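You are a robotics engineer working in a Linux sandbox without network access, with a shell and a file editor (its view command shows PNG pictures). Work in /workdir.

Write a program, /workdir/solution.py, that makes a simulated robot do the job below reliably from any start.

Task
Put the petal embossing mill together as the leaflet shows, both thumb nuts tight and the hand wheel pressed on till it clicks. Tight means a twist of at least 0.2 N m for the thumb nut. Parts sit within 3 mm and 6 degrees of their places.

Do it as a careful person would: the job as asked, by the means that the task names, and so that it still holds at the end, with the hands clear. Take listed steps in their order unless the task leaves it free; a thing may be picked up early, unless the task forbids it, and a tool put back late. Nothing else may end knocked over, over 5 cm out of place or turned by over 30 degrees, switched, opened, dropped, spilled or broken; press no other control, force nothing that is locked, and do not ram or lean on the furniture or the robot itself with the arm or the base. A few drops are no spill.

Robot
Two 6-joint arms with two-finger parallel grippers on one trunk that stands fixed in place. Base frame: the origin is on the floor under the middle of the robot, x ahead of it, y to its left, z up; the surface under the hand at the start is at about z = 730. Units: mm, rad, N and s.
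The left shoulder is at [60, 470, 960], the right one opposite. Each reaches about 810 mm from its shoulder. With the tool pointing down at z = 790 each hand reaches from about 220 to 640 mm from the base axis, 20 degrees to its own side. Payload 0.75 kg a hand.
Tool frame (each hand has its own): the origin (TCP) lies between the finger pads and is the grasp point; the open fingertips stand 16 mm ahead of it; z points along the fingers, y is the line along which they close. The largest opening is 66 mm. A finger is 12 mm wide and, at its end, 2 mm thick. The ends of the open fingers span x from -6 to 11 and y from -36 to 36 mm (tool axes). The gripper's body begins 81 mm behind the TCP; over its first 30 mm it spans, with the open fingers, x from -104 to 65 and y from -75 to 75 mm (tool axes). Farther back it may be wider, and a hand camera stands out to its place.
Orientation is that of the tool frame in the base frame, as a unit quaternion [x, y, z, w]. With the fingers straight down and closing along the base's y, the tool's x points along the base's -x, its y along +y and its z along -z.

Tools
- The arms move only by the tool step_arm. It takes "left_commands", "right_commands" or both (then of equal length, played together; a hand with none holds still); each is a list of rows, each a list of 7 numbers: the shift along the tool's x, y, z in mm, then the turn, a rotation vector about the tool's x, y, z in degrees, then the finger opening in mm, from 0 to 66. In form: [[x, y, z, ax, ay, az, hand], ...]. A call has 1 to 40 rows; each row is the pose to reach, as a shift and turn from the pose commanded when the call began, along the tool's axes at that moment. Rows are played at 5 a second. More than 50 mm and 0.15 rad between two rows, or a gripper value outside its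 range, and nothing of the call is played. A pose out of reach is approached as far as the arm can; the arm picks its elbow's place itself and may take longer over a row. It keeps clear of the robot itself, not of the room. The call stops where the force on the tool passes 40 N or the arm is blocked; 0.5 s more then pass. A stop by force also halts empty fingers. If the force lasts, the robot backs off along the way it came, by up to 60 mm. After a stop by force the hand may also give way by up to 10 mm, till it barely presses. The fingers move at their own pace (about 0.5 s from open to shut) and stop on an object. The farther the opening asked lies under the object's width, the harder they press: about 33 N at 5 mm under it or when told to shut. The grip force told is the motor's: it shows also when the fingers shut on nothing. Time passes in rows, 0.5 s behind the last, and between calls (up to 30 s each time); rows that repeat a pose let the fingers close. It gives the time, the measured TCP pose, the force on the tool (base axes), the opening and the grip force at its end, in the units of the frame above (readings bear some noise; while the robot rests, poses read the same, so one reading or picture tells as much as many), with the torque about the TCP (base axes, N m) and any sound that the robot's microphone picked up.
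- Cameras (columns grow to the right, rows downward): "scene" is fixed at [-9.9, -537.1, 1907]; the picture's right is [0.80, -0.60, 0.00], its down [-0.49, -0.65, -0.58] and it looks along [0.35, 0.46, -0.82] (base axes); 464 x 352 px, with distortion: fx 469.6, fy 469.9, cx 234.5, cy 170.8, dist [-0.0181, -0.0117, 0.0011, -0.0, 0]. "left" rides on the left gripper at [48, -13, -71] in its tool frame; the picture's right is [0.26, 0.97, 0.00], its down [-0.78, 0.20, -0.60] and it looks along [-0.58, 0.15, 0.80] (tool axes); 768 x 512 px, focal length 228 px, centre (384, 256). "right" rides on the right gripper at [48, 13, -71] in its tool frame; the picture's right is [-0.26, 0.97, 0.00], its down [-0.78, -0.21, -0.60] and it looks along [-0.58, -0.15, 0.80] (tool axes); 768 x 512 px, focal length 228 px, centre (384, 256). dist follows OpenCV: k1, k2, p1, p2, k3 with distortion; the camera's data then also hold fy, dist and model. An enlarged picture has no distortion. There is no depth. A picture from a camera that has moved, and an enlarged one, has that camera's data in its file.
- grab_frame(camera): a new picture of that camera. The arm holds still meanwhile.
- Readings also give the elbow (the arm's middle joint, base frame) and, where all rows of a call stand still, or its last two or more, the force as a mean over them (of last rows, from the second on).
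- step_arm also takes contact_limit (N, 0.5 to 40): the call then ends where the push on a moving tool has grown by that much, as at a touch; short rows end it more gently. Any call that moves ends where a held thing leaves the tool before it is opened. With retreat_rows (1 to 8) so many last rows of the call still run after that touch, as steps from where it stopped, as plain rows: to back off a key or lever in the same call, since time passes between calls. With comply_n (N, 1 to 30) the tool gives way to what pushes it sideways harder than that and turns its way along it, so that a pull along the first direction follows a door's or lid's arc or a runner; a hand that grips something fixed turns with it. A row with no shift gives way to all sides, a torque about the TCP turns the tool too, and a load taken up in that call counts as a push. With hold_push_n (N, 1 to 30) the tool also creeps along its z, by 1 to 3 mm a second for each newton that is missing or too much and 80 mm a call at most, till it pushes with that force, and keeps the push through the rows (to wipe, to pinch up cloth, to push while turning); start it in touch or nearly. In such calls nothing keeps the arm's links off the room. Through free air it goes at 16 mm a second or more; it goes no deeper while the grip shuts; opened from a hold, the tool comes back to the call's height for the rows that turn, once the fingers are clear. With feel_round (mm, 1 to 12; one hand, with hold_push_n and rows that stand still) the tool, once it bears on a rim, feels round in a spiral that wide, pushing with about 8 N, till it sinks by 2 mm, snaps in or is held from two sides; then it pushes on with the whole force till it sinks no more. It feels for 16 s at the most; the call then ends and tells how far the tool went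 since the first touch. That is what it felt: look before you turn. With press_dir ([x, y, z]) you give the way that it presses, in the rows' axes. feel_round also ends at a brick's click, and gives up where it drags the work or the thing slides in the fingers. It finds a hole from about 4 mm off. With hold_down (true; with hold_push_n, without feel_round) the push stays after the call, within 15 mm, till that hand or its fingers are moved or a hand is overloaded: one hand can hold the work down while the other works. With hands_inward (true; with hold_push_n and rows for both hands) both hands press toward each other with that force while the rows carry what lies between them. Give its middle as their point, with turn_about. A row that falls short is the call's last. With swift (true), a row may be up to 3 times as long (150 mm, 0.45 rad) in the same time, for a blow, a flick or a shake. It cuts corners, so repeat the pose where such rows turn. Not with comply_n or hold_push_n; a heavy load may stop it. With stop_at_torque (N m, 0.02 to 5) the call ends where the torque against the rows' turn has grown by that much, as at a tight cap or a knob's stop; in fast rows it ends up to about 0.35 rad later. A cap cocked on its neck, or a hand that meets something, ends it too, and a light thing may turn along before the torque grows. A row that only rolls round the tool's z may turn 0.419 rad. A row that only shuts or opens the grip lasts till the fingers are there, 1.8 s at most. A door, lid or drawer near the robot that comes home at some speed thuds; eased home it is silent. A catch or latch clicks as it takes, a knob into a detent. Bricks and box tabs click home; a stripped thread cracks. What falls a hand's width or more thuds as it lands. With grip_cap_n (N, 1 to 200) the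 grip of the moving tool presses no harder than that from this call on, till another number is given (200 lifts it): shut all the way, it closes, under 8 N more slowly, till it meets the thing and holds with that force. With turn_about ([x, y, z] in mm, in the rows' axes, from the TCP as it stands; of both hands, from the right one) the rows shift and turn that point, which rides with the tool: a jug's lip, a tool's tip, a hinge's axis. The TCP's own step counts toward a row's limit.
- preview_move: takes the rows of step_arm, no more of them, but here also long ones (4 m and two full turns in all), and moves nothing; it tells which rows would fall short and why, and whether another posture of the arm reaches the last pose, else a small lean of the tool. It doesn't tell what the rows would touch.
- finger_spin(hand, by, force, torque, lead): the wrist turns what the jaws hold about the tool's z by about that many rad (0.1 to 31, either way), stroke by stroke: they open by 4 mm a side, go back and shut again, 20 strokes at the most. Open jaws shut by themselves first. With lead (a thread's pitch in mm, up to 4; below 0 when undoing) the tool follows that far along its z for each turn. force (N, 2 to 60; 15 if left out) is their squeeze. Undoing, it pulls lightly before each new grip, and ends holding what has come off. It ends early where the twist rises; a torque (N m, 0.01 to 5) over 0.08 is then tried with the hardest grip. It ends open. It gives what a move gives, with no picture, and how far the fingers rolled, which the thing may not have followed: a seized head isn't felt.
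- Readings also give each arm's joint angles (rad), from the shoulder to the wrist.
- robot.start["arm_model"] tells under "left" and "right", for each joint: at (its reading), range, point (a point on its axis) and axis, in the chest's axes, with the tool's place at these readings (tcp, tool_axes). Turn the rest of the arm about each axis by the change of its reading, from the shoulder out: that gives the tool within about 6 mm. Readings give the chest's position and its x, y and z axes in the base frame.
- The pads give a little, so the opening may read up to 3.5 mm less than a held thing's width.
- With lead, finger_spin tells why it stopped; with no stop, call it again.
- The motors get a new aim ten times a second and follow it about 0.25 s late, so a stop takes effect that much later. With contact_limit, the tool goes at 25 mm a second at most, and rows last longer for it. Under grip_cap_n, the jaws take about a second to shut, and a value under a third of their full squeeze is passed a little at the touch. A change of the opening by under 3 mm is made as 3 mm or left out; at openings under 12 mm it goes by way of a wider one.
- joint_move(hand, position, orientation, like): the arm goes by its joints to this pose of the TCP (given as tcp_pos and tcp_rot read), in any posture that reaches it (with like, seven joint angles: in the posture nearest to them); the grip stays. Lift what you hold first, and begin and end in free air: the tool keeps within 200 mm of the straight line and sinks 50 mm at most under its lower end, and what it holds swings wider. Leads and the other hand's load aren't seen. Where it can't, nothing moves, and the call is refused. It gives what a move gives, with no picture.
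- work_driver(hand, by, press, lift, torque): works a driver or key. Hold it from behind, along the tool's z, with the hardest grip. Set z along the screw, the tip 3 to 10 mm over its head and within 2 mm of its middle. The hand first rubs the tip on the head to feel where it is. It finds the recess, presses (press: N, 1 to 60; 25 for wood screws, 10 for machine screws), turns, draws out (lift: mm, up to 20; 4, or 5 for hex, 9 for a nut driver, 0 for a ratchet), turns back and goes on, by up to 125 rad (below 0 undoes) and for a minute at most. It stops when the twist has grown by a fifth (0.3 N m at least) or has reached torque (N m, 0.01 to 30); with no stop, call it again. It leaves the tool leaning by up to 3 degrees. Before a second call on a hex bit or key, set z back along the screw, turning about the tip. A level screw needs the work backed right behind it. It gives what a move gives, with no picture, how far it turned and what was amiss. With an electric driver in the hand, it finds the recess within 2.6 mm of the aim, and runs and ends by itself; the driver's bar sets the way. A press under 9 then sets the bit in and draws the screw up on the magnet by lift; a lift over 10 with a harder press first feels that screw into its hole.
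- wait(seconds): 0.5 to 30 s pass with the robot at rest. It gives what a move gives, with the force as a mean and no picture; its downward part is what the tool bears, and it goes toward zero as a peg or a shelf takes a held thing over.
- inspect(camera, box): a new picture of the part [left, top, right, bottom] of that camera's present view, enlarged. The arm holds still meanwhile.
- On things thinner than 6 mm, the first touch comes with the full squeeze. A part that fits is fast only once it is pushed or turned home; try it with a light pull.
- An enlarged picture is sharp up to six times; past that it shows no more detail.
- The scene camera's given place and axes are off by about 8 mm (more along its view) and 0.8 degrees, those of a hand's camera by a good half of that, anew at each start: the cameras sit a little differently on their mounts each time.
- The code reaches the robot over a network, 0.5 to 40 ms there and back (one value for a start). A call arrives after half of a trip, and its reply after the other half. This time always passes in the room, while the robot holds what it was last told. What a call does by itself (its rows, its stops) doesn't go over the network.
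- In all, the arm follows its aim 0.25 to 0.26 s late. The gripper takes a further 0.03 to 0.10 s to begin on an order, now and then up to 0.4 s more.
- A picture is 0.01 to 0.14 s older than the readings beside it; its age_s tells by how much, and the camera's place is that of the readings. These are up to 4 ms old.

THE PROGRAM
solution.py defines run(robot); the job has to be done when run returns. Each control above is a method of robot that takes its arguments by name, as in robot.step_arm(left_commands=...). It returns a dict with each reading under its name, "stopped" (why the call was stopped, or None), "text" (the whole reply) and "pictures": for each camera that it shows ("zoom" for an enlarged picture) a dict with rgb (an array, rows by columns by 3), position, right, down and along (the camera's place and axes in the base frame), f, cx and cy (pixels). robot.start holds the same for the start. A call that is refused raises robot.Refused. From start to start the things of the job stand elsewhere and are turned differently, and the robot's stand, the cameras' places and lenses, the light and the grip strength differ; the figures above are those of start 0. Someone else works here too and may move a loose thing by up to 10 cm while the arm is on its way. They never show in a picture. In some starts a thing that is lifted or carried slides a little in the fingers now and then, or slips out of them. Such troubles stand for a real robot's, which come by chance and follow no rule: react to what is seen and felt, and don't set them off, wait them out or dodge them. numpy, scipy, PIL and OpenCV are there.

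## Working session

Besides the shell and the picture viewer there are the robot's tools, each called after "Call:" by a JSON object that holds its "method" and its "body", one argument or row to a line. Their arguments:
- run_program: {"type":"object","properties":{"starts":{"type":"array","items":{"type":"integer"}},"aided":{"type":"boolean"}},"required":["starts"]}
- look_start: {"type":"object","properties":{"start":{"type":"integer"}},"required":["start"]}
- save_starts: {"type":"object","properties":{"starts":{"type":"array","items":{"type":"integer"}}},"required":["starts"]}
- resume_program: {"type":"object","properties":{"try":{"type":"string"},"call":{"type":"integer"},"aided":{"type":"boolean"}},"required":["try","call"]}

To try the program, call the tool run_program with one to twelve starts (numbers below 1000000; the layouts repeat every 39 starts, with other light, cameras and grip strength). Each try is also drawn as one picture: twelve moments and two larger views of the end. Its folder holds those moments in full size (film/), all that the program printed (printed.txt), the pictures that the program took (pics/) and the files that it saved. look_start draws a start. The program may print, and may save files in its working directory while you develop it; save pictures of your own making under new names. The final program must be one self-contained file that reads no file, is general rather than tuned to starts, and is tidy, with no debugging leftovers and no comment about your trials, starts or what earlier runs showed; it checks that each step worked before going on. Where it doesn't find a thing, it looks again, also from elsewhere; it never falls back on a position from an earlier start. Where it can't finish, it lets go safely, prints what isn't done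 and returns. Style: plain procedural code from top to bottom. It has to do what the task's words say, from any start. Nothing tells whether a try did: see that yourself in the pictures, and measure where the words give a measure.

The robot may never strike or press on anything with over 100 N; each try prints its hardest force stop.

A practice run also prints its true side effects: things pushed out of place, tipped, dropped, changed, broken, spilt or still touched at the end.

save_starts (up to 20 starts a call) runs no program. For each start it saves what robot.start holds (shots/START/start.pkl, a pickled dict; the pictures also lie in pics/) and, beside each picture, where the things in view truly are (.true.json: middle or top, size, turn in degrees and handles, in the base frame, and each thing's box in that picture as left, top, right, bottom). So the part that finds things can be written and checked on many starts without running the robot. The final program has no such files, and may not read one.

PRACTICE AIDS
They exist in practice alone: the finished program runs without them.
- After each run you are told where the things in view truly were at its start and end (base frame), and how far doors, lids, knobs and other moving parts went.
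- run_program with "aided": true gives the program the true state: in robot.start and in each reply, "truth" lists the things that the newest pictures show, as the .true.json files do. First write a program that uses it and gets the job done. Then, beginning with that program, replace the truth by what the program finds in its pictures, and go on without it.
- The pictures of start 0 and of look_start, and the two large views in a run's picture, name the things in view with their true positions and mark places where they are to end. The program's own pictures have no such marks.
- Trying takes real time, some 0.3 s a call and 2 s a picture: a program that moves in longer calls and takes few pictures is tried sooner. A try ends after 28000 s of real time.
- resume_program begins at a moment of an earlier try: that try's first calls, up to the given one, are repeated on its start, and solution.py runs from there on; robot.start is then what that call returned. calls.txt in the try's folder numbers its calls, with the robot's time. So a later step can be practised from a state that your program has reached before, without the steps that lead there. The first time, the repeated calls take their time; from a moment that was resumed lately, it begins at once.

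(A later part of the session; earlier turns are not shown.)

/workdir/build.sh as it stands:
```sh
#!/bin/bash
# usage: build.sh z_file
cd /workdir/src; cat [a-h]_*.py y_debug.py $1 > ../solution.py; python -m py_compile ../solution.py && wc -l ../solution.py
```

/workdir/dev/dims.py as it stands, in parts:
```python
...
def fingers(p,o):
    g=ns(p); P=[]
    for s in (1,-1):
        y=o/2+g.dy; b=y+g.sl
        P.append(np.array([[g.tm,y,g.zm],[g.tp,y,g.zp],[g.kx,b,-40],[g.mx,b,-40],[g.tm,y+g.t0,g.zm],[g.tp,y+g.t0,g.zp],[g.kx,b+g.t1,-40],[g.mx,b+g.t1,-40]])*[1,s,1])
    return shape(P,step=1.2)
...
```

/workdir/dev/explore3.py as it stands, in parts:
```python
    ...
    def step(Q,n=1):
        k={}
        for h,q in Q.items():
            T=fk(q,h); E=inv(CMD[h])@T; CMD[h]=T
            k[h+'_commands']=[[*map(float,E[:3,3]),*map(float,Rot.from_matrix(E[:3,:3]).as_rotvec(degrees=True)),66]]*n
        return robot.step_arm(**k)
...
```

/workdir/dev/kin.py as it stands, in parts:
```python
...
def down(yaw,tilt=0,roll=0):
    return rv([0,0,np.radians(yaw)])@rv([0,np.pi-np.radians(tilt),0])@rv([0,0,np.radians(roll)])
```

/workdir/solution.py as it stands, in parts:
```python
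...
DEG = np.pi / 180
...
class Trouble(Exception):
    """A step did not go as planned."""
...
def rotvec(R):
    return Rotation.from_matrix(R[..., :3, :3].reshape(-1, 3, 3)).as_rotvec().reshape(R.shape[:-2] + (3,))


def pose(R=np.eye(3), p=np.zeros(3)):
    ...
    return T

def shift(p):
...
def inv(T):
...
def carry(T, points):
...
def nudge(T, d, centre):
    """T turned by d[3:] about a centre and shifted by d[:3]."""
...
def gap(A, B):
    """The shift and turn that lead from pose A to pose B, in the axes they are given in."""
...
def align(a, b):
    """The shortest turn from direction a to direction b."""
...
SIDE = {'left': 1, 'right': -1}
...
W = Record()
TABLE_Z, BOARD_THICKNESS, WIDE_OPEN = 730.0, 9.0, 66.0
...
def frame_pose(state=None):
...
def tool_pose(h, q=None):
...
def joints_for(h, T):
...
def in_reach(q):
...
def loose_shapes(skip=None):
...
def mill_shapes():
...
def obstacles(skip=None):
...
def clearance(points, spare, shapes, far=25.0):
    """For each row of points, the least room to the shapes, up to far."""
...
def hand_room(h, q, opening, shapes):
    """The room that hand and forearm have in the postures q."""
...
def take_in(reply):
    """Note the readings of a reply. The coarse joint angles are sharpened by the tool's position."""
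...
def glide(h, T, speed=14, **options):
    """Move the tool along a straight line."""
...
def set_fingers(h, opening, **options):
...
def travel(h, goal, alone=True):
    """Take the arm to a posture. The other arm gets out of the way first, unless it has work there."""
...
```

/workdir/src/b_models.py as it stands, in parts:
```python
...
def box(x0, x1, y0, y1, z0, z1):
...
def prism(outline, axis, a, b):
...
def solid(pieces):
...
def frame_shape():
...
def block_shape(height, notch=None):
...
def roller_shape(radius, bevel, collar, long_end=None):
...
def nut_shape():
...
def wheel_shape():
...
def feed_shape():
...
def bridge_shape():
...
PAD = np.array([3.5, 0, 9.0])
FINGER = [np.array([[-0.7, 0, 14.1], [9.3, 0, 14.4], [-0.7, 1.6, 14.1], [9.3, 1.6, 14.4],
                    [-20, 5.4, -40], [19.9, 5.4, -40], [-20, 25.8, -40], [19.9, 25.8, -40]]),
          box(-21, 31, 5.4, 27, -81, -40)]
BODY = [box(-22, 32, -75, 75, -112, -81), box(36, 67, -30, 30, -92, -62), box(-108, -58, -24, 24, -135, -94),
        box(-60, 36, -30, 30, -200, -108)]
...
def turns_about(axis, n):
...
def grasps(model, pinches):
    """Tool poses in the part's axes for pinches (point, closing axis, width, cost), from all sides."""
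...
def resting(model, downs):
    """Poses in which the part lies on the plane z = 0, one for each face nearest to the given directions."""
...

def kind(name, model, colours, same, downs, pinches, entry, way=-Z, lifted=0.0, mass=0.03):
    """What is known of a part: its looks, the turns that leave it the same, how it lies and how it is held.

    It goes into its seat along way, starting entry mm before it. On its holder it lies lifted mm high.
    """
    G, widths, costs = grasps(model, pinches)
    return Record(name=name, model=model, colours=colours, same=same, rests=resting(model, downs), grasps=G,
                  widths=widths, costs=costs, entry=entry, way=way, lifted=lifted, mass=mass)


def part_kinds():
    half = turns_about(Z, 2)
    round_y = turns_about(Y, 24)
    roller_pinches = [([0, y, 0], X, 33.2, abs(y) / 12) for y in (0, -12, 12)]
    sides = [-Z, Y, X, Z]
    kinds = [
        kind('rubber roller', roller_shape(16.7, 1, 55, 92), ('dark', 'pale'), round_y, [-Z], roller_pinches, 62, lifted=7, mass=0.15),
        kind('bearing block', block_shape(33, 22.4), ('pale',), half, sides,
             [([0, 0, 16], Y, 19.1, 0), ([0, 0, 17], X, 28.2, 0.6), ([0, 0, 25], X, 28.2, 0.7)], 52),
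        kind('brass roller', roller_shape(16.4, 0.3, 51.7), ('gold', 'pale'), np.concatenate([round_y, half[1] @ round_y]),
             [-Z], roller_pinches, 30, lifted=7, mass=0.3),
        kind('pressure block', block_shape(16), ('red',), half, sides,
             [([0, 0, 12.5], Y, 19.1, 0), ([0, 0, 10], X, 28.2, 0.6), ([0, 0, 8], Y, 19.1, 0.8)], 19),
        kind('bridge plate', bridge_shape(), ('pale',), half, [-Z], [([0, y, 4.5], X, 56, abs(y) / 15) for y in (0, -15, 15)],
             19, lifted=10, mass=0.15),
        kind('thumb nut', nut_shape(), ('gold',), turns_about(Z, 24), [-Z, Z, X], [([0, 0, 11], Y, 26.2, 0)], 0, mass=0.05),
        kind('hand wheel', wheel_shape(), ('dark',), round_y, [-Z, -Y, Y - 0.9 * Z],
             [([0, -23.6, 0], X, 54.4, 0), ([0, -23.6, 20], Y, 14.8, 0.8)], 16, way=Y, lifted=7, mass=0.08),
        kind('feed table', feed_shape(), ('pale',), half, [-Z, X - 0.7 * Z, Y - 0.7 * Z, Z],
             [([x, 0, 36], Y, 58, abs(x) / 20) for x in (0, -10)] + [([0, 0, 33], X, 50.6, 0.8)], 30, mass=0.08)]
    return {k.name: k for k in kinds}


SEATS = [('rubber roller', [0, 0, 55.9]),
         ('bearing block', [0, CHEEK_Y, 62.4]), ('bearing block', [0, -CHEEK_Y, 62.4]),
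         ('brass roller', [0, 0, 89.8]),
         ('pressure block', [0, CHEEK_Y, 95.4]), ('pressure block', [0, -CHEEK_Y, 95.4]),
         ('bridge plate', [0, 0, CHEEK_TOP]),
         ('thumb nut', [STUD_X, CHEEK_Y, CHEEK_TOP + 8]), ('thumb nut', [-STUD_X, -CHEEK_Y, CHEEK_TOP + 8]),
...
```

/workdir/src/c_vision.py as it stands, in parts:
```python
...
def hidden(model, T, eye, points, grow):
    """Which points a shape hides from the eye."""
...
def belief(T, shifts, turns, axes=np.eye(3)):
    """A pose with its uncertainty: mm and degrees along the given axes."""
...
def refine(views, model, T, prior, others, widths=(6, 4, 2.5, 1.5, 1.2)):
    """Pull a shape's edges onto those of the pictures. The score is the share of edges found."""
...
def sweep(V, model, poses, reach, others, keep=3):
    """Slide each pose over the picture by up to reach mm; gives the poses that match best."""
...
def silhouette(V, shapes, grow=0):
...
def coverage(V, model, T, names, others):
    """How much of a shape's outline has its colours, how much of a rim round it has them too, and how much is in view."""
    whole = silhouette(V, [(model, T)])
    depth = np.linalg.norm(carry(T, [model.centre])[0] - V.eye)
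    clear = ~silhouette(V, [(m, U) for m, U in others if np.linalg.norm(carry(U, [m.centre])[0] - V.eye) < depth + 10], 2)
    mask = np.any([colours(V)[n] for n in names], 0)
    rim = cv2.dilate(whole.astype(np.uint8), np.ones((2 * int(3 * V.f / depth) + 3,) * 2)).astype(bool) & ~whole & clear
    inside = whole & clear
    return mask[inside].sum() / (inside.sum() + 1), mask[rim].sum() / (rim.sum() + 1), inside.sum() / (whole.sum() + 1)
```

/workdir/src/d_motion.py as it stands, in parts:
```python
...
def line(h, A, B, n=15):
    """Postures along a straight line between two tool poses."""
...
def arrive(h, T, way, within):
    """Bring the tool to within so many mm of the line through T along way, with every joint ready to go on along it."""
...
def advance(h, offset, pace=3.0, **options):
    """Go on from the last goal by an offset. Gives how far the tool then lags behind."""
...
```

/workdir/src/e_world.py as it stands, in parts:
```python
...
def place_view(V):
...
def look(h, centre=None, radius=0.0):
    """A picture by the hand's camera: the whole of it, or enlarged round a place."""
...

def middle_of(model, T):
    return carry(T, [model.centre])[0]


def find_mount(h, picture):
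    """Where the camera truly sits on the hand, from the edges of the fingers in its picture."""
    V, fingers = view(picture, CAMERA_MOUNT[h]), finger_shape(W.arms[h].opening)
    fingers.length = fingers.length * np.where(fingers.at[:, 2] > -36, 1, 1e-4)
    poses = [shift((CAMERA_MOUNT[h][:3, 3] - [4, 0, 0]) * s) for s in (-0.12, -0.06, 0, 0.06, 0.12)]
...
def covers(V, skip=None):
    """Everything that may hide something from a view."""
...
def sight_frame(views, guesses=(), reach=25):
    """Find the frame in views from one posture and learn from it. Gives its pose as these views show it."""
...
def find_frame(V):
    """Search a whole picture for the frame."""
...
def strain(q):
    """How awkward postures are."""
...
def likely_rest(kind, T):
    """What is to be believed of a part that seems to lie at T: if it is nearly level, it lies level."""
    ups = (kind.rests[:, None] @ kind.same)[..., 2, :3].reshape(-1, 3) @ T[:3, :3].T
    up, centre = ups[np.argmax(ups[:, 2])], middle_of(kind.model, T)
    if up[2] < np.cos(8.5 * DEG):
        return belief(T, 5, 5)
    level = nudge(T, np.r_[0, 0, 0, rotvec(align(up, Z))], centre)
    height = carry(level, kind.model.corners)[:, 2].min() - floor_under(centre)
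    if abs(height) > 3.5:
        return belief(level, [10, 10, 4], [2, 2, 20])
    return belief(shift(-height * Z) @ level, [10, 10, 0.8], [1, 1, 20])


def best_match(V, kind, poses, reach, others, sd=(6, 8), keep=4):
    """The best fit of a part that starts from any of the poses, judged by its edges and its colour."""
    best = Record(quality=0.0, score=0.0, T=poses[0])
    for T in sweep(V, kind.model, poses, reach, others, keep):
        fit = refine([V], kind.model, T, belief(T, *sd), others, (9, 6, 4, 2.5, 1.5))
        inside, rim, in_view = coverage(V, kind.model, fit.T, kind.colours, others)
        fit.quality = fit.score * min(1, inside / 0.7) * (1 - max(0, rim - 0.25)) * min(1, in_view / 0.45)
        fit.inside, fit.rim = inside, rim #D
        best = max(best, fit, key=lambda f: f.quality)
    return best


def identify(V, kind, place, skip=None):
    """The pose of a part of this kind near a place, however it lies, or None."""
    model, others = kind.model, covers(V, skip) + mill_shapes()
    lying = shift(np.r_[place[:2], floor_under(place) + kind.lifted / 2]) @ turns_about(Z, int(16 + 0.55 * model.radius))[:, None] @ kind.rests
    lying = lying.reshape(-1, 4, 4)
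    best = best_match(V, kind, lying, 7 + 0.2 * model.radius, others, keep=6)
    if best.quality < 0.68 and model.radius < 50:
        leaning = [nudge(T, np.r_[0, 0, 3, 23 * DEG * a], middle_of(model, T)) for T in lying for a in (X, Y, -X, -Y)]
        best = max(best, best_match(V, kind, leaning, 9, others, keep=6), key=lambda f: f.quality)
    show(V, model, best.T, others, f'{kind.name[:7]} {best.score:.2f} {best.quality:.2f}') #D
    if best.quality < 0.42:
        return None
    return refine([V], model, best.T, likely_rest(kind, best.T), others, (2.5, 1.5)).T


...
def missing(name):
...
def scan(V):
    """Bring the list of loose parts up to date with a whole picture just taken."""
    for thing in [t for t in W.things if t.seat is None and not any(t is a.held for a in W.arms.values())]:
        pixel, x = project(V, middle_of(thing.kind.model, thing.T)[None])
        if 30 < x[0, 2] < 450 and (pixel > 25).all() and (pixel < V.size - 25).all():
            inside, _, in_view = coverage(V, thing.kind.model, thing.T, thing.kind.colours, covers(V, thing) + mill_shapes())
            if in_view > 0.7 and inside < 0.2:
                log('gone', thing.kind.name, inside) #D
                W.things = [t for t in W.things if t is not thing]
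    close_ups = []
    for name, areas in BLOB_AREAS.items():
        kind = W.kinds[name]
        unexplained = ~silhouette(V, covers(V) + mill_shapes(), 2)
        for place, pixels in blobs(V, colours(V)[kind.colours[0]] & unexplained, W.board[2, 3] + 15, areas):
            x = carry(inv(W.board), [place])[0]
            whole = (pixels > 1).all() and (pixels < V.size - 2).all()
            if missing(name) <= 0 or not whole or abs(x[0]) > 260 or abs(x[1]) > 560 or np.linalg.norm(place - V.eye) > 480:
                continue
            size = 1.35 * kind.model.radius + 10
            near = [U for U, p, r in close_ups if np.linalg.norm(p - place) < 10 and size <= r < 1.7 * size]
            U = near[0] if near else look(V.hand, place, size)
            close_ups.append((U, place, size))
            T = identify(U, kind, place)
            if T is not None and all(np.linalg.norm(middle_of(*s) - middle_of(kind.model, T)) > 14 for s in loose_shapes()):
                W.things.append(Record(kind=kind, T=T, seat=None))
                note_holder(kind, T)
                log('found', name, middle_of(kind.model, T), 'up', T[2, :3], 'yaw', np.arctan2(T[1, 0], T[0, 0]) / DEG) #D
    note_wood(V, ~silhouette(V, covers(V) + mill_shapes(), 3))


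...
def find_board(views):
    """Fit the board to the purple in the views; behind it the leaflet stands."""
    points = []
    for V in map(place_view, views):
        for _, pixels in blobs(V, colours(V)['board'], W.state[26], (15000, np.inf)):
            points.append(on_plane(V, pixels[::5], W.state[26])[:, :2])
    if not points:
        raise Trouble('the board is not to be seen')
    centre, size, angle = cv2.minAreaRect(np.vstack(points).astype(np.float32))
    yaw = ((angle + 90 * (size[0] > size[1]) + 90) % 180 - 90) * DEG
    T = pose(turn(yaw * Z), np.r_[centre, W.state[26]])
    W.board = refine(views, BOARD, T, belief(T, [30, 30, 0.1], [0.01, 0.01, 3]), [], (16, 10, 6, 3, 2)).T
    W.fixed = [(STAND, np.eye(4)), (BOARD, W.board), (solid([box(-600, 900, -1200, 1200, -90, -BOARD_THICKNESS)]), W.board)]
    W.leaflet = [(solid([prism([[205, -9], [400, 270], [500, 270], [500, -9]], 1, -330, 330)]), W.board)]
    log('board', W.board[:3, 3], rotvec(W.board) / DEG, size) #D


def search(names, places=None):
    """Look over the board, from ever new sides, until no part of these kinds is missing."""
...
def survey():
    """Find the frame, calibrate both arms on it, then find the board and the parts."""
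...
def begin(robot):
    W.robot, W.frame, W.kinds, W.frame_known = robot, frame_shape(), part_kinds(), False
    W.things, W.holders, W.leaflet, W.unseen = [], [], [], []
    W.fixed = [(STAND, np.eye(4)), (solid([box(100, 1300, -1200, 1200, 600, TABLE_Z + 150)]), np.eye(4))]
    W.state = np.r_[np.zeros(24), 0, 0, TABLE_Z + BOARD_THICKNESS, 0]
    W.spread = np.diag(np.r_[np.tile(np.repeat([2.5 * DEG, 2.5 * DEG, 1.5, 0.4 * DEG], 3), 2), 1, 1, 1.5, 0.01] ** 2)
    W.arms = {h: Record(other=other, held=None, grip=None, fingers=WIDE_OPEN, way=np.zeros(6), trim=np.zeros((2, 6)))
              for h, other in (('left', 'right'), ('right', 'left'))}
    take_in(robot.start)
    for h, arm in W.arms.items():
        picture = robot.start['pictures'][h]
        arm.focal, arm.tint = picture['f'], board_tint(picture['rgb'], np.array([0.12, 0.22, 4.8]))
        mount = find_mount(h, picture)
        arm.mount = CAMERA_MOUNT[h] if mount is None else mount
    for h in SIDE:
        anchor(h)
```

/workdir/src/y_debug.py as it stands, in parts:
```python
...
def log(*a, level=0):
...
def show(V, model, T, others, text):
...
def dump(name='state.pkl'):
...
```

```bash
cd /workdir && cat > src/f_plan.py <<'EOF'


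# ---------------------------------------------------------------- choosing grasps

HANDS = list(SIDE)
BACK_OFF, RELAY_COST = 50.0, 3.0


def subset(found, i):
    return Record(**{key: value[i] for key, value in vars(found).items()})


def options(kind, sites, rise, grasps=None, hands=HANDS):
    """All ways in which an arm can hold the part at one of the sites, back off from it and move it by rise."""
    G, widths, costs = (kind.grasps, kind.widths, kind.costs) if grasps is None else grasps
    local = kind.same[:, None] @ G
    site, same, grasp = np.nonzero(np.einsum('ni,sgi->nsg', sites[:, 2, :3], local[..., :3, 2]) < -0.25)
    up = np.einsum('ni,nij->nj', sites[site, 2], local[same, grasp])
    floor = np.minimum(carry(sites, kind.model.skin)[..., 2].min(1), W.board[2, 3])[site]
    body = (up[:, :3] @ np.vstack(BODY).T).min(1) - 6
    tips = (up[:, :3] @ np.vstack([FINGER[0], FINGER[0] * [1, -1, 1]]).T).min(1) - np.abs(up[:, 1]) * (widths[grasp] / 2 + 4)
    i = np.flatnonzero(up[:, 3] + np.minimum(body, tips) > floor + 0.5)
    site, same, grasp = site[i], same[i], grasp[i]
    T, columns = sites[site] @ local[same, grasp], []
    for h in hands:
        q = joints_for(h, T)
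        i = np.flatnonzero(in_reach(q))
        cost = strain(q[i]) + 0.6 * np.arccos(np.clip(-T[i, 2, 2], -1, 1)) ** 2 + costs[grasp[i]] / 2
        for U in (T[i] @ shift(-BACK_OFF * Z), shift(rise) @ T[i]):
            there = joints_for(h, U)
            cost += np.where(np.abs(there - q[i]).max(1) < 0.8, 0.3 * strain(there), np.inf)
        i, cost = i[np.isfinite(cost)], cost[np.isfinite(cost)]
        columns.append((np.full(len(i), HANDS.index(h)), site[i], same[i], grasp[i], widths[grasp[i]], T[i], cost))
    return Record(**dict(zip(('hand', 'site', 'same', 'grasp', 'width', 'T', 'cost'), map(np.concatenate, zip(*columns)))))


def crowding(found, rise, play, shapes):
    """The cost of how near the hand comes to things in each option, its fingers opened by play."""
    room, leaflet = np.full((2, len(found.cost)), 25.0)
    moves = [(0, 0, play), (0, 0.4, 0), (0.35, 0, play), (0, 1, 0), (1, 0, play)]
    for hand, width in set(zip(found.hand, found.width)):
        for back, part, wider in moves:
            i = np.flatnonzero((found.hand == hand) & (found.width == width) & (room > 0.5))
            for i in np.array_split(i, len(i) // 300 + 1) if len(i) else []:
                h, opening = HANDS[hand], min(width + wider, WIDE_OPEN)
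                q = joints_for(h, shift(part * rise) @ found.T[i] @ shift(-back * BACK_OFF * Z))
                room[i] = np.minimum(room[i], hand_room(h, q, opening, shapes))
                if back == part == 0:
                    leaflet[i] = hand_room(h, q, opening, W.leaflet)
    return np.where(room > 0.5, 2 * np.maximum(1 - room / 7, 0) ** 2, np.inf) + 0.15 * np.maximum(8 - leaflet, 0)


def cheapest(found, onward, rise, play, shapes, most=900):
    """The option with the least cost, counting what follows it and how near it comes to things. None if there is none."""
    total, best = found.cost + onward, None
    order = np.argsort(total)[:min(most, np.isfinite(total).sum())]
    for k in range(0, len(order), 45):
        i = order[k:k + 45]
        if best and best.cost < total[i[0]] + 0.15:
            break
        checked = total[i] + crowding(subset(found, i), rise, play, shapes)
        if checked.min() < (best.cost if best else np.inf):
            best = subset(found, i[np.argmin(checked)])
            best.cost, best.h = checked.min(), HANDS[best.hand]
    return best


def least(index, values, size):
    result = np.full(size, np.inf)
    np.minimum.at(result, index, values)
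    return result


def seat_options(kind, seat, grasps=None, hands=HANDS):
    """The ways to hold the part in its seat that leave room for the hand."""
    rise = -kind.way * (kind.entry + 20)
    found = options(kind, (frame_pose() @ seat)[None], frame_pose()[:3, :3] @ rise, grasps, hands)
    if kind.name == 'thumb nut':
        found.cost += stroke_cost(found, seat)
    found = subset(found, np.isfinite(found.cost))
    found.cost += crowding(found, frame_pose()[:3, :3] @ rise, 7, W.fixed + mill_shapes())
    return subset(found, np.isfinite(found.cost))


def free_spots(thing):
    """Places on the board where a part can be laid down."""
    grid = carry(W.board, [[x, y, 12] for x in (-125, -75, -20, 40, 110) for y in np.linspace(-360, 360, 13)])
    room = clearance(grid[:, None], 0, W.holders + mill_shapes() + loose_shapes(thing), 200) - thing.kind.model.radius
    liking, spots = np.minimum(room, 75) - 0.12 * np.linalg.norm(grid[:, :2] - [380, 0], axis=1) - 1000 * (room < 22), []
    while len(spots) < 8 and liking.max() > -500:
        spots.append(grid[np.argmax(liking)] - 12 * Z)
        liking -= 30 * (np.linalg.norm(grid - spots[-1], axis=1) < 130) + 1000 * (np.linalg.norm(grid - spots[-1], axis=1) < 20)
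    return np.array(spots).reshape(-1, 3)


def with_relays(thing, value):
    """Extend the cost of each hand's grasps by ways that lay the part down and take it anew.

    Also gives the places for that, each with the cost from there on.
    """
    kind = thing.kind
    rests = kind.rests[:kind.steady]
    sites = (shift(free_spots(thing))[:, None, None] @ turns_about(Z, 12)[:, None] @ rests).reshape(-1, 4, 4)
    found = options(kind, sites, 30 * Z)
    extra = RELAY_COST + 0.7 * (np.arange(len(sites)) % len(rests) > 0)
    for _ in range(2):
        onward, taken = extra + least(found.site, found.cost + value[found.hand, found.grasp], len(sites)), value
        value = np.minimum(value, least((found.hand, found.grasp), found.cost + onward[found.site], value.shape))
    return value, Record(sites=sites, onward=onward, extra=extra, value=taken)


def best_pick(thing, T, value):
    found = options(thing.kind, T[None], 30 * Z)
    return cheapest(found, value[found.hand, found.grasp], 30 * Z, 12, obstacles(thing))


def seat_value(kind, seat):
    found = seat_options(kind, seat)
    return least((found.hand, found.grasp), found.cost, (2, len(kind.grasps)))


def plan_pick(thing, seat):
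    """The grasp that leads to the seat with the least trouble."""
    value = seat_value(thing.kind, seat)
    choice = best_pick(thing, thing.T, value)
    log('direct', thing.kind.name, choice and (choice.h, choice.cost), 'seat', value.min(1)) #D
    if choice is None or choice.cost > value.min() + RELAY_COST + 1.5:
        choice = best_pick(thing, thing.T, with_relays(thing, value)[0])
    if choice is None:
        raise Trouble(f'there is no way to take the {thing.kind.name}')
    log('pick plan', choice.h, choice.cost, 'width', choice.width, 'tool z', choice.T[:3, 2], 'x', choice.T[:3, 0], 'q', joints_for(choice.h, choice.T)) #D
    return choice


def present_grasp(h):
    arm = W.arms[h]
    return inv(arm.grip)[None], np.array([arm.width]), np.zeros(1)


def plan_relay(h, seat):
    """Where to lay the held part down so that a better grasp is to be had. Without a seat, anywhere."""
    thing = W.arms[h].held
    value = np.zeros((2, len(thing.kind.grasps))) if seat is None else seat_value(thing.kind, seat)
    relays, best = with_relays(thing, value)[1], None
    found = options(thing.kind, relays.sites, 30 * Z, present_grasp(h), [h])
    for _ in range(10):
        choice = cheapest(found, relays.onward[found.site], 30 * Z, 9, obstacles(thing))
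        if choice is None or (best and best.cost < choice.cost + 0.3):
            break
        then = best_pick(thing, relays.sites[choice.site], relays.value)
        choice.cost += relays.extra[choice.site] + (then.cost if then else 50) - relays.onward[choice.site]
        relays.onward[choice.site] = np.inf
        best = choice if best is None or choice.cost < best.cost else best
    if best is None:
        raise Trouble(f'there is no place to lay the {thing.kind.name} down')
    log('relay plan', best.cost, relays.sites[best.site][:3, 3], 'up', relays.sites[best.site][2, :3]) #D
    return best


def stroke_cost(found, seat):
    """A grasp of a nut must leave room to turn it."""
    centre, cost = (frame_pose() @ seat)[:3, 3], np.zeros(len(found.cost))
    for hand, h in enumerate(HANDS):
        i = np.flatnonzero(found.hand == hand)
        for angle in (-25, -50, -75) if len(i) else []:
            q = joints_for(h, nudge(found.T[i], np.r_[0, 0, 0, angle * DEG * Z], centre))
            cost[i] += np.where(np.abs(q - joints_for(h, found.T[i])).max(1) < 2.2, 0.3 * strain(q), np.inf)
    return cost
EOF
cat > src/g_steps.py <<'EOF'


# ---------------------------------------------------------------- taking and laying down

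def holding():
    return next((h for h, arm in W.arms.items() if arm.held), None)


def forget(thing):
    W.things = [t for t in W.things if t is not thing]


def let_go(h, play):
    """Open the fingers by play and draw the hand back along them."""
    arm = W.arms[h]
    thing, arm.held = arm.held, None
    if thing:
        thing.T = tool_pose(h) @ arm.grip
    set_fingers(h, arm.width + play)
    glide(h, tool_pose(h) @ shift(-BACK_OFF * Z), 8)


def pick(thing, choice):
    """Take a loose part, looking at it twice on the way."""
    h, kind, arm = choice.h, thing.kind, W.arms[choice.h]
    hold, views = inv(thing.T) @ choice.T, []
    arm.fingers, arm.width = WIDE_OPEN, choice.width
    travel(h, joints_for(h, choice.T @ shift(-BACK_OFF * Z)))
    for back in (22, 12):
        before = thing.T @ shift(kind.model.centre)
        views.insert(0, look_at(h, thing))
        if not find_again(thing, views):
            forget(thing)
            glide(h, tool_pose(h) @ shift(-(BACK_OFF - 22) * (back < 22) * Z - 5 * Z))
            scan(look(h))
            raise Trouble(f'the {kind.name} is not where it was')
        moved = gap(before, thing.T @ shift(kind.model.centre))
        log(' seen again', moved[:3], moved[3:] / DEG) #D
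        if np.linalg.norm(moved[:3]) > 12 or np.linalg.norm(moved[3:]) > 12 * DEG:
            raise Trouble(f'the {kind.name} lies differently now')
        arm.fingers = min(WIDE_OPEN, choice.width + 13)
        T = thing.T @ hold
        if back == 22:
            glide(h, T @ shift(-back * Z), learn=0.4)
    arrive(h, T @ shift(-back * Z), T[:3, 2], 1.0)
    try:
        advance(h, back * T[:3, 2], 4)
        set_fingers(h, 0)
        log(' gripped', arm.opening, 'of', choice.width, W.reply[h + '_finger_force']) #D
        if not -5 < arm.opening - choice.width < 2.5:
            raise Trouble(f'the fingers missed the {kind.name}')
    except Trouble:
        let_go(h, 13)
        raise
    arm.held, arm.grip = thing, inv(tool_pose(h)) @ thing.T
    off_centre = (hold @ shift(PAD))[:3, 3]
    arm.grip = shift(-carry(arm.grip, [off_centre])[0, 1] * Y) @ arm.grip
    glide(h, shift(30 * Z) @ tool_pose(h), 7)
    measure_grip(h, [look_at(h, thing)])
    return h


def measure_grip(h, views):
    """See how the held part sits between the fingers."""
    arm, V = W.arms[h], views[0]
    kind, guess = arm.held.kind, V.tool @ arm.grip
    others, axes = covers(V, arm.held) + mill_shapes(), V.tool[:3, :3]
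    fit = fit_part(views, kind, guess, belief(guess, [3, 0.8, 3], [2.5, 6, 2.5], axes), others)
    if fit.score < 0.6:
        pinch = carry(V.tool, [PAD])[0]
        turned = [nudge(guess, np.r_[0, 0, 0, a * DEG * axes[:, 1]], pinch) for a in range(-48, 49, 6)]
        fits = [fit_part(views, kind, T, belief(T, [5, 2, 5], [4, 8, 4], axes), others, (12, 8, 5, 3, 2, 1.2))
                for T in sweep(V, kind.model, turned, 14, others, 5)]
        fit = max(fits + [fit], key=lambda f: f.score)
    change = gap(arm.grip @ shift(kind.model.centre), inv(V.tool) @ fit.T @ shift(kind.model.centre))
    show(V, kind.model, fit.T, others, f'grip {fit.score:.2f}'); log(' grip', fit.score, change[:3], change[3:] / DEG, 'opening', arm.opening) #D
    if fit.score > 0.35:
        arm.grip = inv(V.tool) @ fit.T


def put_down(h, seat=None):
    """Lay the held part on the board, ready for a better grasp."""
    arm = W.arms[h]
    for _ in range(3):
        choice = plan_relay(h, seat)
        site = choice.T @ arm.grip
        travel(h, joints_for(h, shift(60 * Z) @ choice.T) if in_reach(joints_for(h, shift(60 * Z) @ choice.T))
               else joints_for(h, shift(30 * Z) @ choice.T))
        scan(look(h))
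        if clearance(carry(site[None], arm.held.kind.model.skin), 0, W.holders + mill_shapes() + loose_shapes())[0] > 10:
            break
    measure_grip(h, [look_at(h, arm.held)])
    arrive(h, shift(9 * Z) @ site @ inv(arm.grip), -Z, 2.5)
    push(h, -Z, 14, 2.0)
    let_go(h, 9)


def push(h, way, depth, lag=3.0):
    """Go on along way in short stages, until depth or until the tool is held up. Gives how far it came."""
    for done in np.linspace(0, depth, int(depth / 6) + 2)[1:]:
        behind = advance(h, way * depth / (int(depth / 6) + 1), 2)
        if behind > lag:
            break
    return done - behind


# ---------------------------------------------------------------- fitting parts in

def see_mill(h, seat, size):
    """Look at a seat, close up and whole. Gives the views and the frame's pose in them."""
    views = [look(h, seat, size), look(h)]
    F = sight_frame(views[::-1])
    if F is None and find_frame(views[1]):
        F = sight_frame([place_view(V) for V in views[::-1]])
    log(' frame seen', F is not None) #D
    return views, F


def aim(h, seat):
    """The tool pose that has the held part in its seat, by new pictures of both."""
    arm = W.arms[h]
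    model = arm.held.kind.model
    here, there = middle_of(model, tool_pose(h) @ arm.grip), middle_of(model, frame_pose() @ seat)
    views, F = see_mill(h, 0.7 * here + 0.3 * there, 1.3 * model.radius + 0.4 * np.linalg.norm(here - there) + 8)
    measure_grip(h, views)
    if F is None:
        raise Trouble('the frame is not to be seen')
    show(views[0], [(model, views[0].tool @ arm.grip), (W.frame, F)], None, covers(views[0]) + mill_shapes(), 'aim') #D
    return F @ seat @ inv(arm.grip)


def bring(h, seat):
    """Carry the held part before its seat, and gives the seat as this grasp meets it. None if the grasp does not suit."""
    kind = W.arms[h].held.kind
    found = seat_options(kind, seat, present_grasp(h), [h])
    if not len(found.cost):
        return None
    choice = subset(found, np.argmin(found.cost))
    log('bring', choice.cost, 'tool z', choice.T[:3, 2], 'x', choice.T[:3, 0], 'q', joints_for(h, choice.T)) #D
    travel(h, joints_for(h, shift(-(kind.entry + 20) * frame_pose()[:3, :3] @ kind.way) @ choice.T))
    return seat @ kind.same[choice.same]


def insert(h, seat):
    """Lower the held part into its seat."""
    kind = W.arms[h].held.kind
    T = aim(h, seat)
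    way = frame_pose()[:3, :3] @ kind.way
    outside = shift(-(kind.entry + 15) * way) @ T
    try:
        arrive(h, shift(-(kind.entry + 6) * way) @ T, way, 1.2)
        if kind.entry > kind.gate + 5:
            advance(h, (kind.entry + 2 - kind.gate) * way, 5)
        for attempt in range(5):
            arrive(h, shift(-kind.gate * way) @ aim(h, seat), way, 0.55)
            came = push(h, way, kind.gate + 3)
            miss = gap(tool_pose(h), aim(h, seat))
            log(' pushed', came, 'of', kind.gate, 'left', miss[:3], miss[3:] / DEG) #D
            if miss[:3] @ way < 1.5:
                return
            glide(h, shift(-(kind.gate + 2 - miss[:3] @ way) * way) @ tool_pose(h), 5)
        raise Trouble(f'the {kind.name} does not go in')
    except Trouble:
        glide(h, shift((outside - tool_pose(h))[:3, 3] @ way * way) @ tool_pose(h), 6)
        raise


def check_seat(h, thing, seat):
    """See whether a part just let go lies in its seat."""
    kind = thing.kind
    views, F = see_mill(h, middle_of(kind.model, thing.T), 1.3 * kind.model.radius + 15)
    T = (frame_pose() if F is None else F) @ seat
    others = covers(views[0], thing) + mill_shapes()
    fit = fit_part(views, kind, T, belief(T, 2.5, 3), others)
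    miss = gap(T @ shift(kind.model.centre), fit.T @ shift(kind.model.centre))
    show(views[0], kind.model, fit.T, others, f'seat {fit.score:.2f}'); log(' seat', kind.name, fit.score, miss[:3], miss[3:] / DEG) #D
    thing.T = fit.T
    return fit.score > 0.4 and np.linalg.norm(miss[:3]) < 2.5 and np.linalg.norm(miss[3:]) < 5 * DEG


def recover():
    """After a trouble: a hand that has lost its part opens, and the part is to be looked for."""
    for h, arm in W.arms.items():
        if arm.held and take_in(W.robot.wait(seconds=0.5)) and arm.opening < arm.width - 6:
            W.lost_at = middle_of(arm.held.kind.model, tool_pose(h) @ arm.grip) * [1, 1, 0] + W.board[2, 3] * Z
            forget(arm.held)
            arm.held, arm.fingers = None, WIDE_OPEN


def choose(name, seat):
    """The loose part of this kind that lies most to the seat's side."""
    if missing(name) > 0:
        search([name], [] if W.lost_at is None else [W.lost_at])
    loose = [t for t in W.things if t.kind.name == name and t.seat is None]
    if not loose:
        raise Trouble(f'no {name} is to be found')
    return max(loose, key=lambda t: t.T[1, 3] * seat[1, 3])


def mount(name, seat):
    """Put one part in its seat. Gives whether it worked."""
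    for attempt in range(12):
        try:
            h = holding()
            if h is None:
                thing = choose(name, seat)
                h = pick(thing, plan_pick(thing, seat))
            thing, as_held = W.arms[h].held, bring(h, seat)
            if as_held is None:
                put_down(h, seat)
                continue
            insert(h, as_held)
            let_go(h, 7)
            if check_seat(h, thing, as_held):
                thing.seat = seat
                return True
        except Trouble as trouble:
            log('TROUBLE', trouble) #D
            recover()
    return False
EOF
python - <<'EOF'
p='/workdir/src/e_world.py'; s=open(p).read()
s=s.replace('''def middle_of(model, T):
    return carry(T, [model.centre])[0]
''','''def middle_of(model, T):
    return carry(T, [model.centre])[0]


def look_at(h, thing):
    T = tool_pose(h) @ W.arms[h].grip if thing is W.arms[h].held else thing.T
    return look(h, middle_of(thing.kind.model, T), 1.3 * thing.kind.model.radius + 10)
''')
s=s.replace("belief(shift(-height * Z) @ level, [10, 10, 0.8], [1, 1, 20])","belief(shift(-height * Z) @ level, [10, 10, 1.5], [1, 1, 20])")
s=s.replace('''def best_match(''','''def fit_part(views, kind, T, prior, others, widths=(9, 6, 4, 2.5, 1.5, 1.2)):
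    """Refine a part's pose. A round part is kept from turning about its own axis."""
    axis = np.r_[0, 0, 0, T[:3, :3] @ kind.axis]
    return refine(views, kind.model, T, Record(T=prior.T, weight=prior.weight + 1e7 * np.outer(axis, axis)), others, widths)


def best_match(''')
s=s.replace("fit = refine([V], kind.model, T, belief(T, *sd), others, (9, 6, 4, 2.5, 1.5))","fit = fit_part([V], kind, T, belief(T, *sd), others, (9, 6, 4, 2.5, 1.5))")
s=s.replace("return refine([V], model, best.T, likely_rest(kind, best.T), others, (2.5, 1.5)).T\n",'''return fit_part([V], kind, best.T, likely_rest(kind, best.T), others, (2.5, 1.5)).T


def find_again(thing, views):
    """Find a part near where it is thought to lie, in views of which the first is the newest."""
    kind, V = thing.kind, views[0]
    others, centre = covers(V, thing) + mill_shapes(), middle_of(kind.model, thing.T)
    poses = [nudge(thing.T, np.r_[0, 0, 0, a * DEG * Z], centre) for a in (0, -5, 5)]
    best = best_match(V, kind, poses, 12, others, keep=3)
    show(V, kind.model, best.T, others, f'again {best.score:.2f} {best.quality:.2f}') #D
    if best.quality < 0.45:
        return False
    still = np.linalg.norm(middle_of(kind.model, best.T) - centre) < 4
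    thing.T = fit_part(views if still else views[:1], kind, best.T, likely_rest(kind, best.T), others, (4, 2.5, 1.5, 1.2)).T
    return True
''')
s=s.replace("            if in_view > 0.7 and inside < 0.2:\n","            if in_view > 0.7 and inside < 0.2 and not find_again(thing, [look_at(V.hand, thing)]):\n")
s=s.replace("not whole or abs(x[0]) > 260 or","not whole or not -215 < x[0] < 270 or")
s=s.replace("    return belief(level, [10, 10, 4], [2, 2, 20])","    return belief(level, [10, 10, 4], [2, 2, 20])")
s=s.replace('''    level = nudge(T, np.r_[0, 0, 0, rotvec(align(up, Z))], centre)
''','''    tilt, axis = rotvec(align(up, Z)), T[:3, :3] @ kind.axis
    level = nudge(T, np.r_[0, 0, 0, tilt - axis * (tilt @ axis)], centre)
''')
s=s.replace("    W.leaflet = [(solid([prism([[205, -9], [400, 270], [500, 270], [500, -9]], 1, -330, 330)]), W.board)]\n",
"    W.leaflet = [(solid([prism([[205, -9], [400, 270], [500, 270], [500, -9]], 1, -330, 330)]), W.board)]\n    W.unseen = [(solid([box(-220, 260, -520, 520, 0, 40)]), W.board)]\n")
s=s.replace("W.things, W.holders, W.leaflet, W.unseen = [], [], [], []","W.things, W.holders, W.leaflet, W.unseen, W.lost_at = [], [], [], [], None")
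s=s.replace("held=None, grip=None,","held=None, grip=None, width=0.0,")
open(p,'w').write(s)

p='/workdir/src/c_vision.py'; s=open(p).read()
s=s.replace("    clear = ~silhouette(V, [(m, U) for m, U in others if np.linalg.norm(carry(U, [m.centre])[0] - V.eye) < depth + 10], 2)\n",
"""    probes = carry(T, model.centre + 0.9 * (model.skin[::len(model.skin) // 40 + 1] - model.centre))
    clear = ~silhouette(V, [(m, U) for m, U in others if hidden(m, U, V.eye, probes, 0).any()], 2)
""")
open(p,'w').write(s)

p='/workdir/src/b_models.py'; s=open(p).read()
old=s[s.index("def kind("):s.index("SEATS = ")]
new='''def kind(name, model, colours, same, downs, pinches, entry, gate, axis=0 * X, steady=1, way=-Z, lifted=0.0, mass=0.03):
    """What is known of a part: its looks, the turns that leave it the same, how it lies and how it is held.

    It goes into its seat along way: entry mm before the seat it is still clear of the mill, and from gate mm
    on it must be in line. A round part has an axis. So many of its rests are steady enough to lay it down in.
    On its holder it lies lifted mm high.
    """
    G, widths, costs = grasps(model, pinches)
    return Record(name=name, model=model, colours=colours, same=same, rests=resting(model, downs), grasps=G, widths=widths,
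                  costs=costs, entry=entry, gate=gate, axis=axis, steady=steady, way=way, lifted=lifted, mass=mass)


def part_kinds():
    half = turns_about(Z, 2)
    round_y = turns_about(Y, 24)
    roller_pinches = [([0, y, 0], X, 33.2, abs(y) / 12) for y in (0, -12, 12)]
    sides = [-Z, Y, X, Z]
    kinds = [
        kind('rubber roller', roller_shape(16.7, 1, 55, 92), ('dark', 'pale'), round_y, [-Z], roller_pinches, 66, 17, Y,
             lifted=7, mass=0.15),
        kind('bearing block', block_shape(33, 22.4), ('pale',), half, sides,
             [([0, 0, 16], Y, 19.1, 0), ([0, 0, 17], X, 28.2, 0.6), ([0, 0, 25], X, 28.2, 0.7)], 52, 56, steady=3),
        kind('brass roller', roller_shape(16.4, 0.3, 51.7), ('gold', 'pale'), np.concatenate([round_y, half[1] @ round_y]),
             [-Z], roller_pinches, 32, 15, Y, lifted=7, mass=0.3),
        kind('pressure block', block_shape(16), ('red',), half, sides,
             [([0, 0, 11.5], Y, 19.1, 0), ([0, 0, 10], X, 28.2, 0.6), ([0, 0, 8], Y, 19.1, 0.8)], 19, 23, steady=3),
        kind('bridge plate', bridge_shape(), ('pale',), half, [-Z],
             [([0, y, 4.5], X, 56, abs(y) / 15) for y in (0, -15, 15)] + [([0, 0, 7.5], X, 56, 2)], 19, 23, lifted=10, mass=0.15),
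        kind('thumb nut', nut_shape(), ('gold',), turns_about(Z, 24), [-Z, Z, X], [([0, 0, 11], Y, 26.2, 0)], 11, 15, Z,
             steady=3, mass=0.05),
        kind('hand wheel', wheel_shape(), ('dark',), round_y, [-Y, -Z, Y - 0.9 * Z],
             [([0, -23.6, 0], X, 54.4, 0), ([0, -23.6, 20], Y, 14.8, 0.8)], 16, 20, Y, way=Y, lifted=7, mass=0.08),
        kind('feed table', feed_shape(), ('pale',), half, [-Z, X - 0.7 * Z, Y - 0.7 * Z, Z],
             [([x, 0, 36], Y, 58, abs(x) / 20) for x in (0, -10)] + [([0, 0, 33], X, 50.6, 0.8)], 30, 34, mass=0.08)]
    return {k.name: k for k in kinds}


'''
s=s.replace(old,new)
open(p,'w').write(s)
EOF
cat >> src/y_debug.py <<'EOF'
DRIVES = []
def note_drive(h, learn, moved):
    a = W.arms[h]
    DRIVES.append(dict(h=h, learn=learn, moved=moved, way=a.way.copy(), aim=a.aim, goal=a.goal, q=a.q.copy(), mass=a.held.kind.mass if a.held else 0, force=a.force, t=W.reply['time_s']))
def checkpoint(k):
    log('CHECKPOINT', k, 'time', W.reply['time_s'])
    dump(f'state_{k}.pkl'); pickle.dump(DRIVES, open('drives.pkl', 'wb'))
def restore(robot, fn):
    d = pickle.load(open(fn, 'rb'))['W']
    vars(W).update(d); W.robot, W.frame, W.kinds = robot, frame_shape(), part_kinds()
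    for t in W.things: t.kind = W.kinds[t.kind.name]
    take_in(robot.wait(seconds=0.5))
def resumed(robot):
    """Restores the checkpoint named in /workdir/dev/resume.txt if this is a resumed try; gives the next step."""
    if robot.start['time_s'] < 1: return None
    import glob, re
    for run in open('/workdir/dev/resume.txt').read().split():
        for m in re.finditer(r'CHECKPOINT (\d+) time ([\d.]+)', open(f'/workdir/runs/{run}/log.txt').read()):
            if abs(float(m[2]) - robot.start['time_s']) < 0.06:
                restore(robot, f'/workdir/runs/{run}/state_{m[1]}.pkl'); log('resumed', run, m[1])
                return int(m[1])
    raise RuntimeError(f'no checkpoint at {robot.start["time_s"]}')
EOF
cat > src/z_test2.py <<'EOF'


def run(robot):
    try:
        first = resumed(robot)
        if first is None:
            begin(robot)
            survey()
            take_in(robot.wait(seconds=0.5)); checkpoint(0)
        for k, (name, place) in list(enumerate(SEATS))[first or 0:7]:
            log('=====', k, name)
            if not mount(name, shift(place)):
                print('not done:', name); break
            take_in(robot.wait(seconds=0.5)); checkpoint(k + 1)
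    except Trouble as t:
        log('TROUBLE', t)
    finally:
        dump(); pickle.dump(DRIVES, open('drives.pkl', 'wb'))
EOF
./build.sh z_test2.py
cat > dev/off.py <<'EOF'
import sys,time,pickle,os; sys.path[:0]=['/workdir','/workdir/dev']
import numpy as np, solution as S
from solution import *
np.set_printoptions(precision=2,suppress=True,linewidth=200)
def load(fn):
    d=pickle.load(open(fn,'rb')); vars(W).update(d['W']); W.frame,W.kinds=frame_shape(),part_kinds()
    for t in W.things: t.kind=W.kinds[t.kind.name]
    W.reply={'time_s':0}; return d
S.log=lambda *a,**k: print(*[f'{x:.2f}' if isinstance(x,float) else x for x in a])
EOF
cat > /tmp/a.py <<'EOF'
from off import *
for run in ('007_start0','007_start4'):
    load(f'/workdir/runs/{run}/state.pkl'); W.unseen=[]; W.lost_at=None
    for name,place in SEATS:
        t=time.time(); seat=shift(place); th=choose(name,seat)
        try: c=plan_pick(th,seat)
        except Trouble as e: print('TROUBLE',e)
        th.seat=seat; print('   time',round(time.time()-t,1))
EOF
cd /tmp && PYTHONPATH=/workdir/dev python /tmp/a.py
```

```text
1653 ../solution.pyTraceback (most recent call last):
  File "/tmp/a.py", line 1, in <module>
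    from off import *
  File "/workdir/dev/off.py", line 2, in <module>
    import numpy as np, solution as S
  File "/workdir/solution.py", line 11, in <module>
    import cv2
ModuleNotFoundError: No module named 'cv2'
```

```bash
cd /tmp && echo $PYTHONPATH; sed -i '1s#.*#import sys; sys.path.insert(0,"/workdir/dev")\nfrom off import *#' /tmp/a.py; python /tmp/a.py
```

```text
direct rubber roller ('left', np.float64(2.0229818639587815)) seat [1.26  inf]
pick plan left 2.02 width 33.20 tool z [-0.08 -0.26 -0.96] x [ 0.02 -0.97  0.26] q [0.24 0.55 1.84 0.35 0.83 1.5 ]
   time 0.5
direct bearing block None seat [0.58  inf]
pick plan left 6.65 width 28.20 tool z [ 0.36  0.48 -0.8 ] x [0.48 0.64 0.6 ] q [ 1.09  0.72  1.79 -0.7   1.08 -0.72]
   time 0.3
direct bearing block ('right', np.float64(1.8657913111969213)) seat [ inf 1.13]
pick plan right 1.87 width 19.10 tool z [-0.4   0.45 -0.8 ] x [-0.53  0.6   0.6 ] q [0.68 0.96 1.19 0.75 1.14 1.23]
   time 0.2
direct brass roller ('right', np.float64(1.5085740655612967)) seat [0.45 0.66]
pick plan right 1.51 width 33.20 tool z [ 0.07 -0.38 -0.92] x [-0.04 -0.92  0.38] q [ 0.66  0.7   1.58 -0.38  1.09 -0.59]
   time 2.1
direct pressure block ('left', np.float64(2.394198275782756)) seat [1.4 inf]
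pick plan left 2.39 width 19.10 tool z [ 0.39  0.02 -0.92] x [0.92 0.06 0.39] q [ 0.22  0.6   1.86 -0.37  0.33 -2.6 ]
   time 0.2
direct pressure block None seat [ inf 1.52]
TROUBLE there is no way to take the pressure block
   time 0.2
direct bridge plate ('left', np.float64(2.3582560876636824)) seat [0.89 2.11]
pick plan left 2.36 width 56 tool z [ 0.01 -0.71 -0.71] x [-0.01 -0.71  0.71] q [0.04 1.13 0.91 0.83 1.23 1.2 ]
   time 0.3
direct thumb nut ('left', np.float64(1.6991195372179912)) seat [1.2 inf]
pick plan left 1.70 width 26.20 tool z [ 0.11  0.42 -0.9 ] x [-0.24 -0.87 -0.44] q [ 0.52  0.84  1.35 -0.51  1.15  2.02]
   time 0.1
direct thumb nut ('right', np.float64(2.290718537662014)) seat [ inf 1.24]
pick plan right 2.29 width 26.20 tool z [ 0.27 -0.41 -0.87] x [-0.46  0.74 -0.49] q [ 0.81  0.55  1.99 -0.65  0.86  2.41]
   time 0.1
direct hand wheel ('right', np.float64(0.4489366040670115)) seat [ inf 0.21]
pick plan right 0.45 width 54.40 tool z [-0.06  0.29 -0.96] x [-0.02 -0.96 -0.29] q [ 0.17  0.95  0.97  0.34  1.24 -1.42]
   time 0.8
direct feed table ('left', np.float64(0.5315298144375432)) seat [0.33 1.04]
pick plan left 0.53 width 58.00 tool z [ 0.14 -0.38 -0.91] x [-0.34  0.85 -0.41] q [ 0.85  0.7   1.56  0.28  0.53 -0.63]
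   time 0.4
direct rubber roller ('left', np.float64(0.712252081511944)) seat [0.15  inf]
pick plan left 0.71 width 33.20 tool z [-0.08  0.15 -0.98] x [0.02 0.99 0.15] q [ 0.14  0.21  2.49 -0.27  0.56 -1.19]
   time 1.4
direct bearing block ('left', np.float64(0.6225141891703161)) seat [0.41  inf]
pick plan left 0.62 width 19.10 tool z [-0.   -0.13 -0.99] x [ 0.    0.99 -0.13] q [ 0.42  0.8   1.33  0.15  0.96 -1.21]
   time 0.4
direct bearing block ('left', np.float64(0.4909871467080606)) seat [0.43  inf]
pick plan left 0.49 width 19.10 tool z [ 0.11 -0.07 -0.99] x [-0.83  0.54 -0.13] q [ 0.91  0.39  2.16 -0.1   0.47  0.44]
   time 0.4
direct brass roller ('left', np.float64(1.1550494838896155)) seat [0.07 1.36]
pick plan left 1.16 width 33.20 tool z [-0.08 -0.38 -0.92] x [ 0.03 -0.92  0.38] q [1.11 0.97 1.02 0.33 0.86 2.53]
   time 5.4
direct pressure block None seat [0.82  inf]
TROUBLE there is no way to take the pressure block
   time 0.4
direct pressure block None seat [0.84  inf]
pick plan right 4.42 width 19.10 tool z [ 0.    0.01 -1.  ] x [-1.   -0.05 -0.  ] q [ 0.89  0.67  1.62 -0.04  0.85  0.81]
   time 0.5
direct bridge plate ('left', np.float64(0.31543293500955394)) seat [0.07 1.46]
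pick plan left 0.32 width 56 tool z [ 0.03  0.01 -1.  ] x [0.   1.   0.01] q [ 0.06  0.54  1.87 -0.01  0.71 -1.48]
   time 0.8
direct thumb nut ('left', np.float64(1.2926544617312705)) seat [0.34  inf]
pick plan left 1.29 width 26.20 tool z [-0.01 -0.39 -0.92] x [-0.02 -0.92  0.39] q [0.28 0.42 2.22 0.83 0.54 1.12]
   time 1.1
direct thumb nut ('left', np.float64(0.6593402334277279)) seat [0.34  inf]
pick plan left 0.66 width 26.20 tool z [ 0.01  0.01 -1.  ] x [-0.88  0.48 -0.  ] q [ 0.57  0.96  1.03 -0.01  1.15  0.09]
   time 0.7
direct hand wheel ('right', np.float64(0.5021880174275128)) seat [0.39 0.2 ]
pick plan right 0.50 width 54.40 tool z [-0.06  0.41 -0.91] x [-0.03 -0.91 -0.41] q [ 0.53  0.65  1.62  0.52  0.8  -1.44]
   time 1.6
direct feed table None seat [0.18  inf]
pick plan right 3.83 width 58.00 tool z [ 0.01  0.27 -0.96] x [-0.03 -0.96 -0.27] q [ 0.69  1.03  0.86  0.18  1.08 -0.97]
   time 0.5
```

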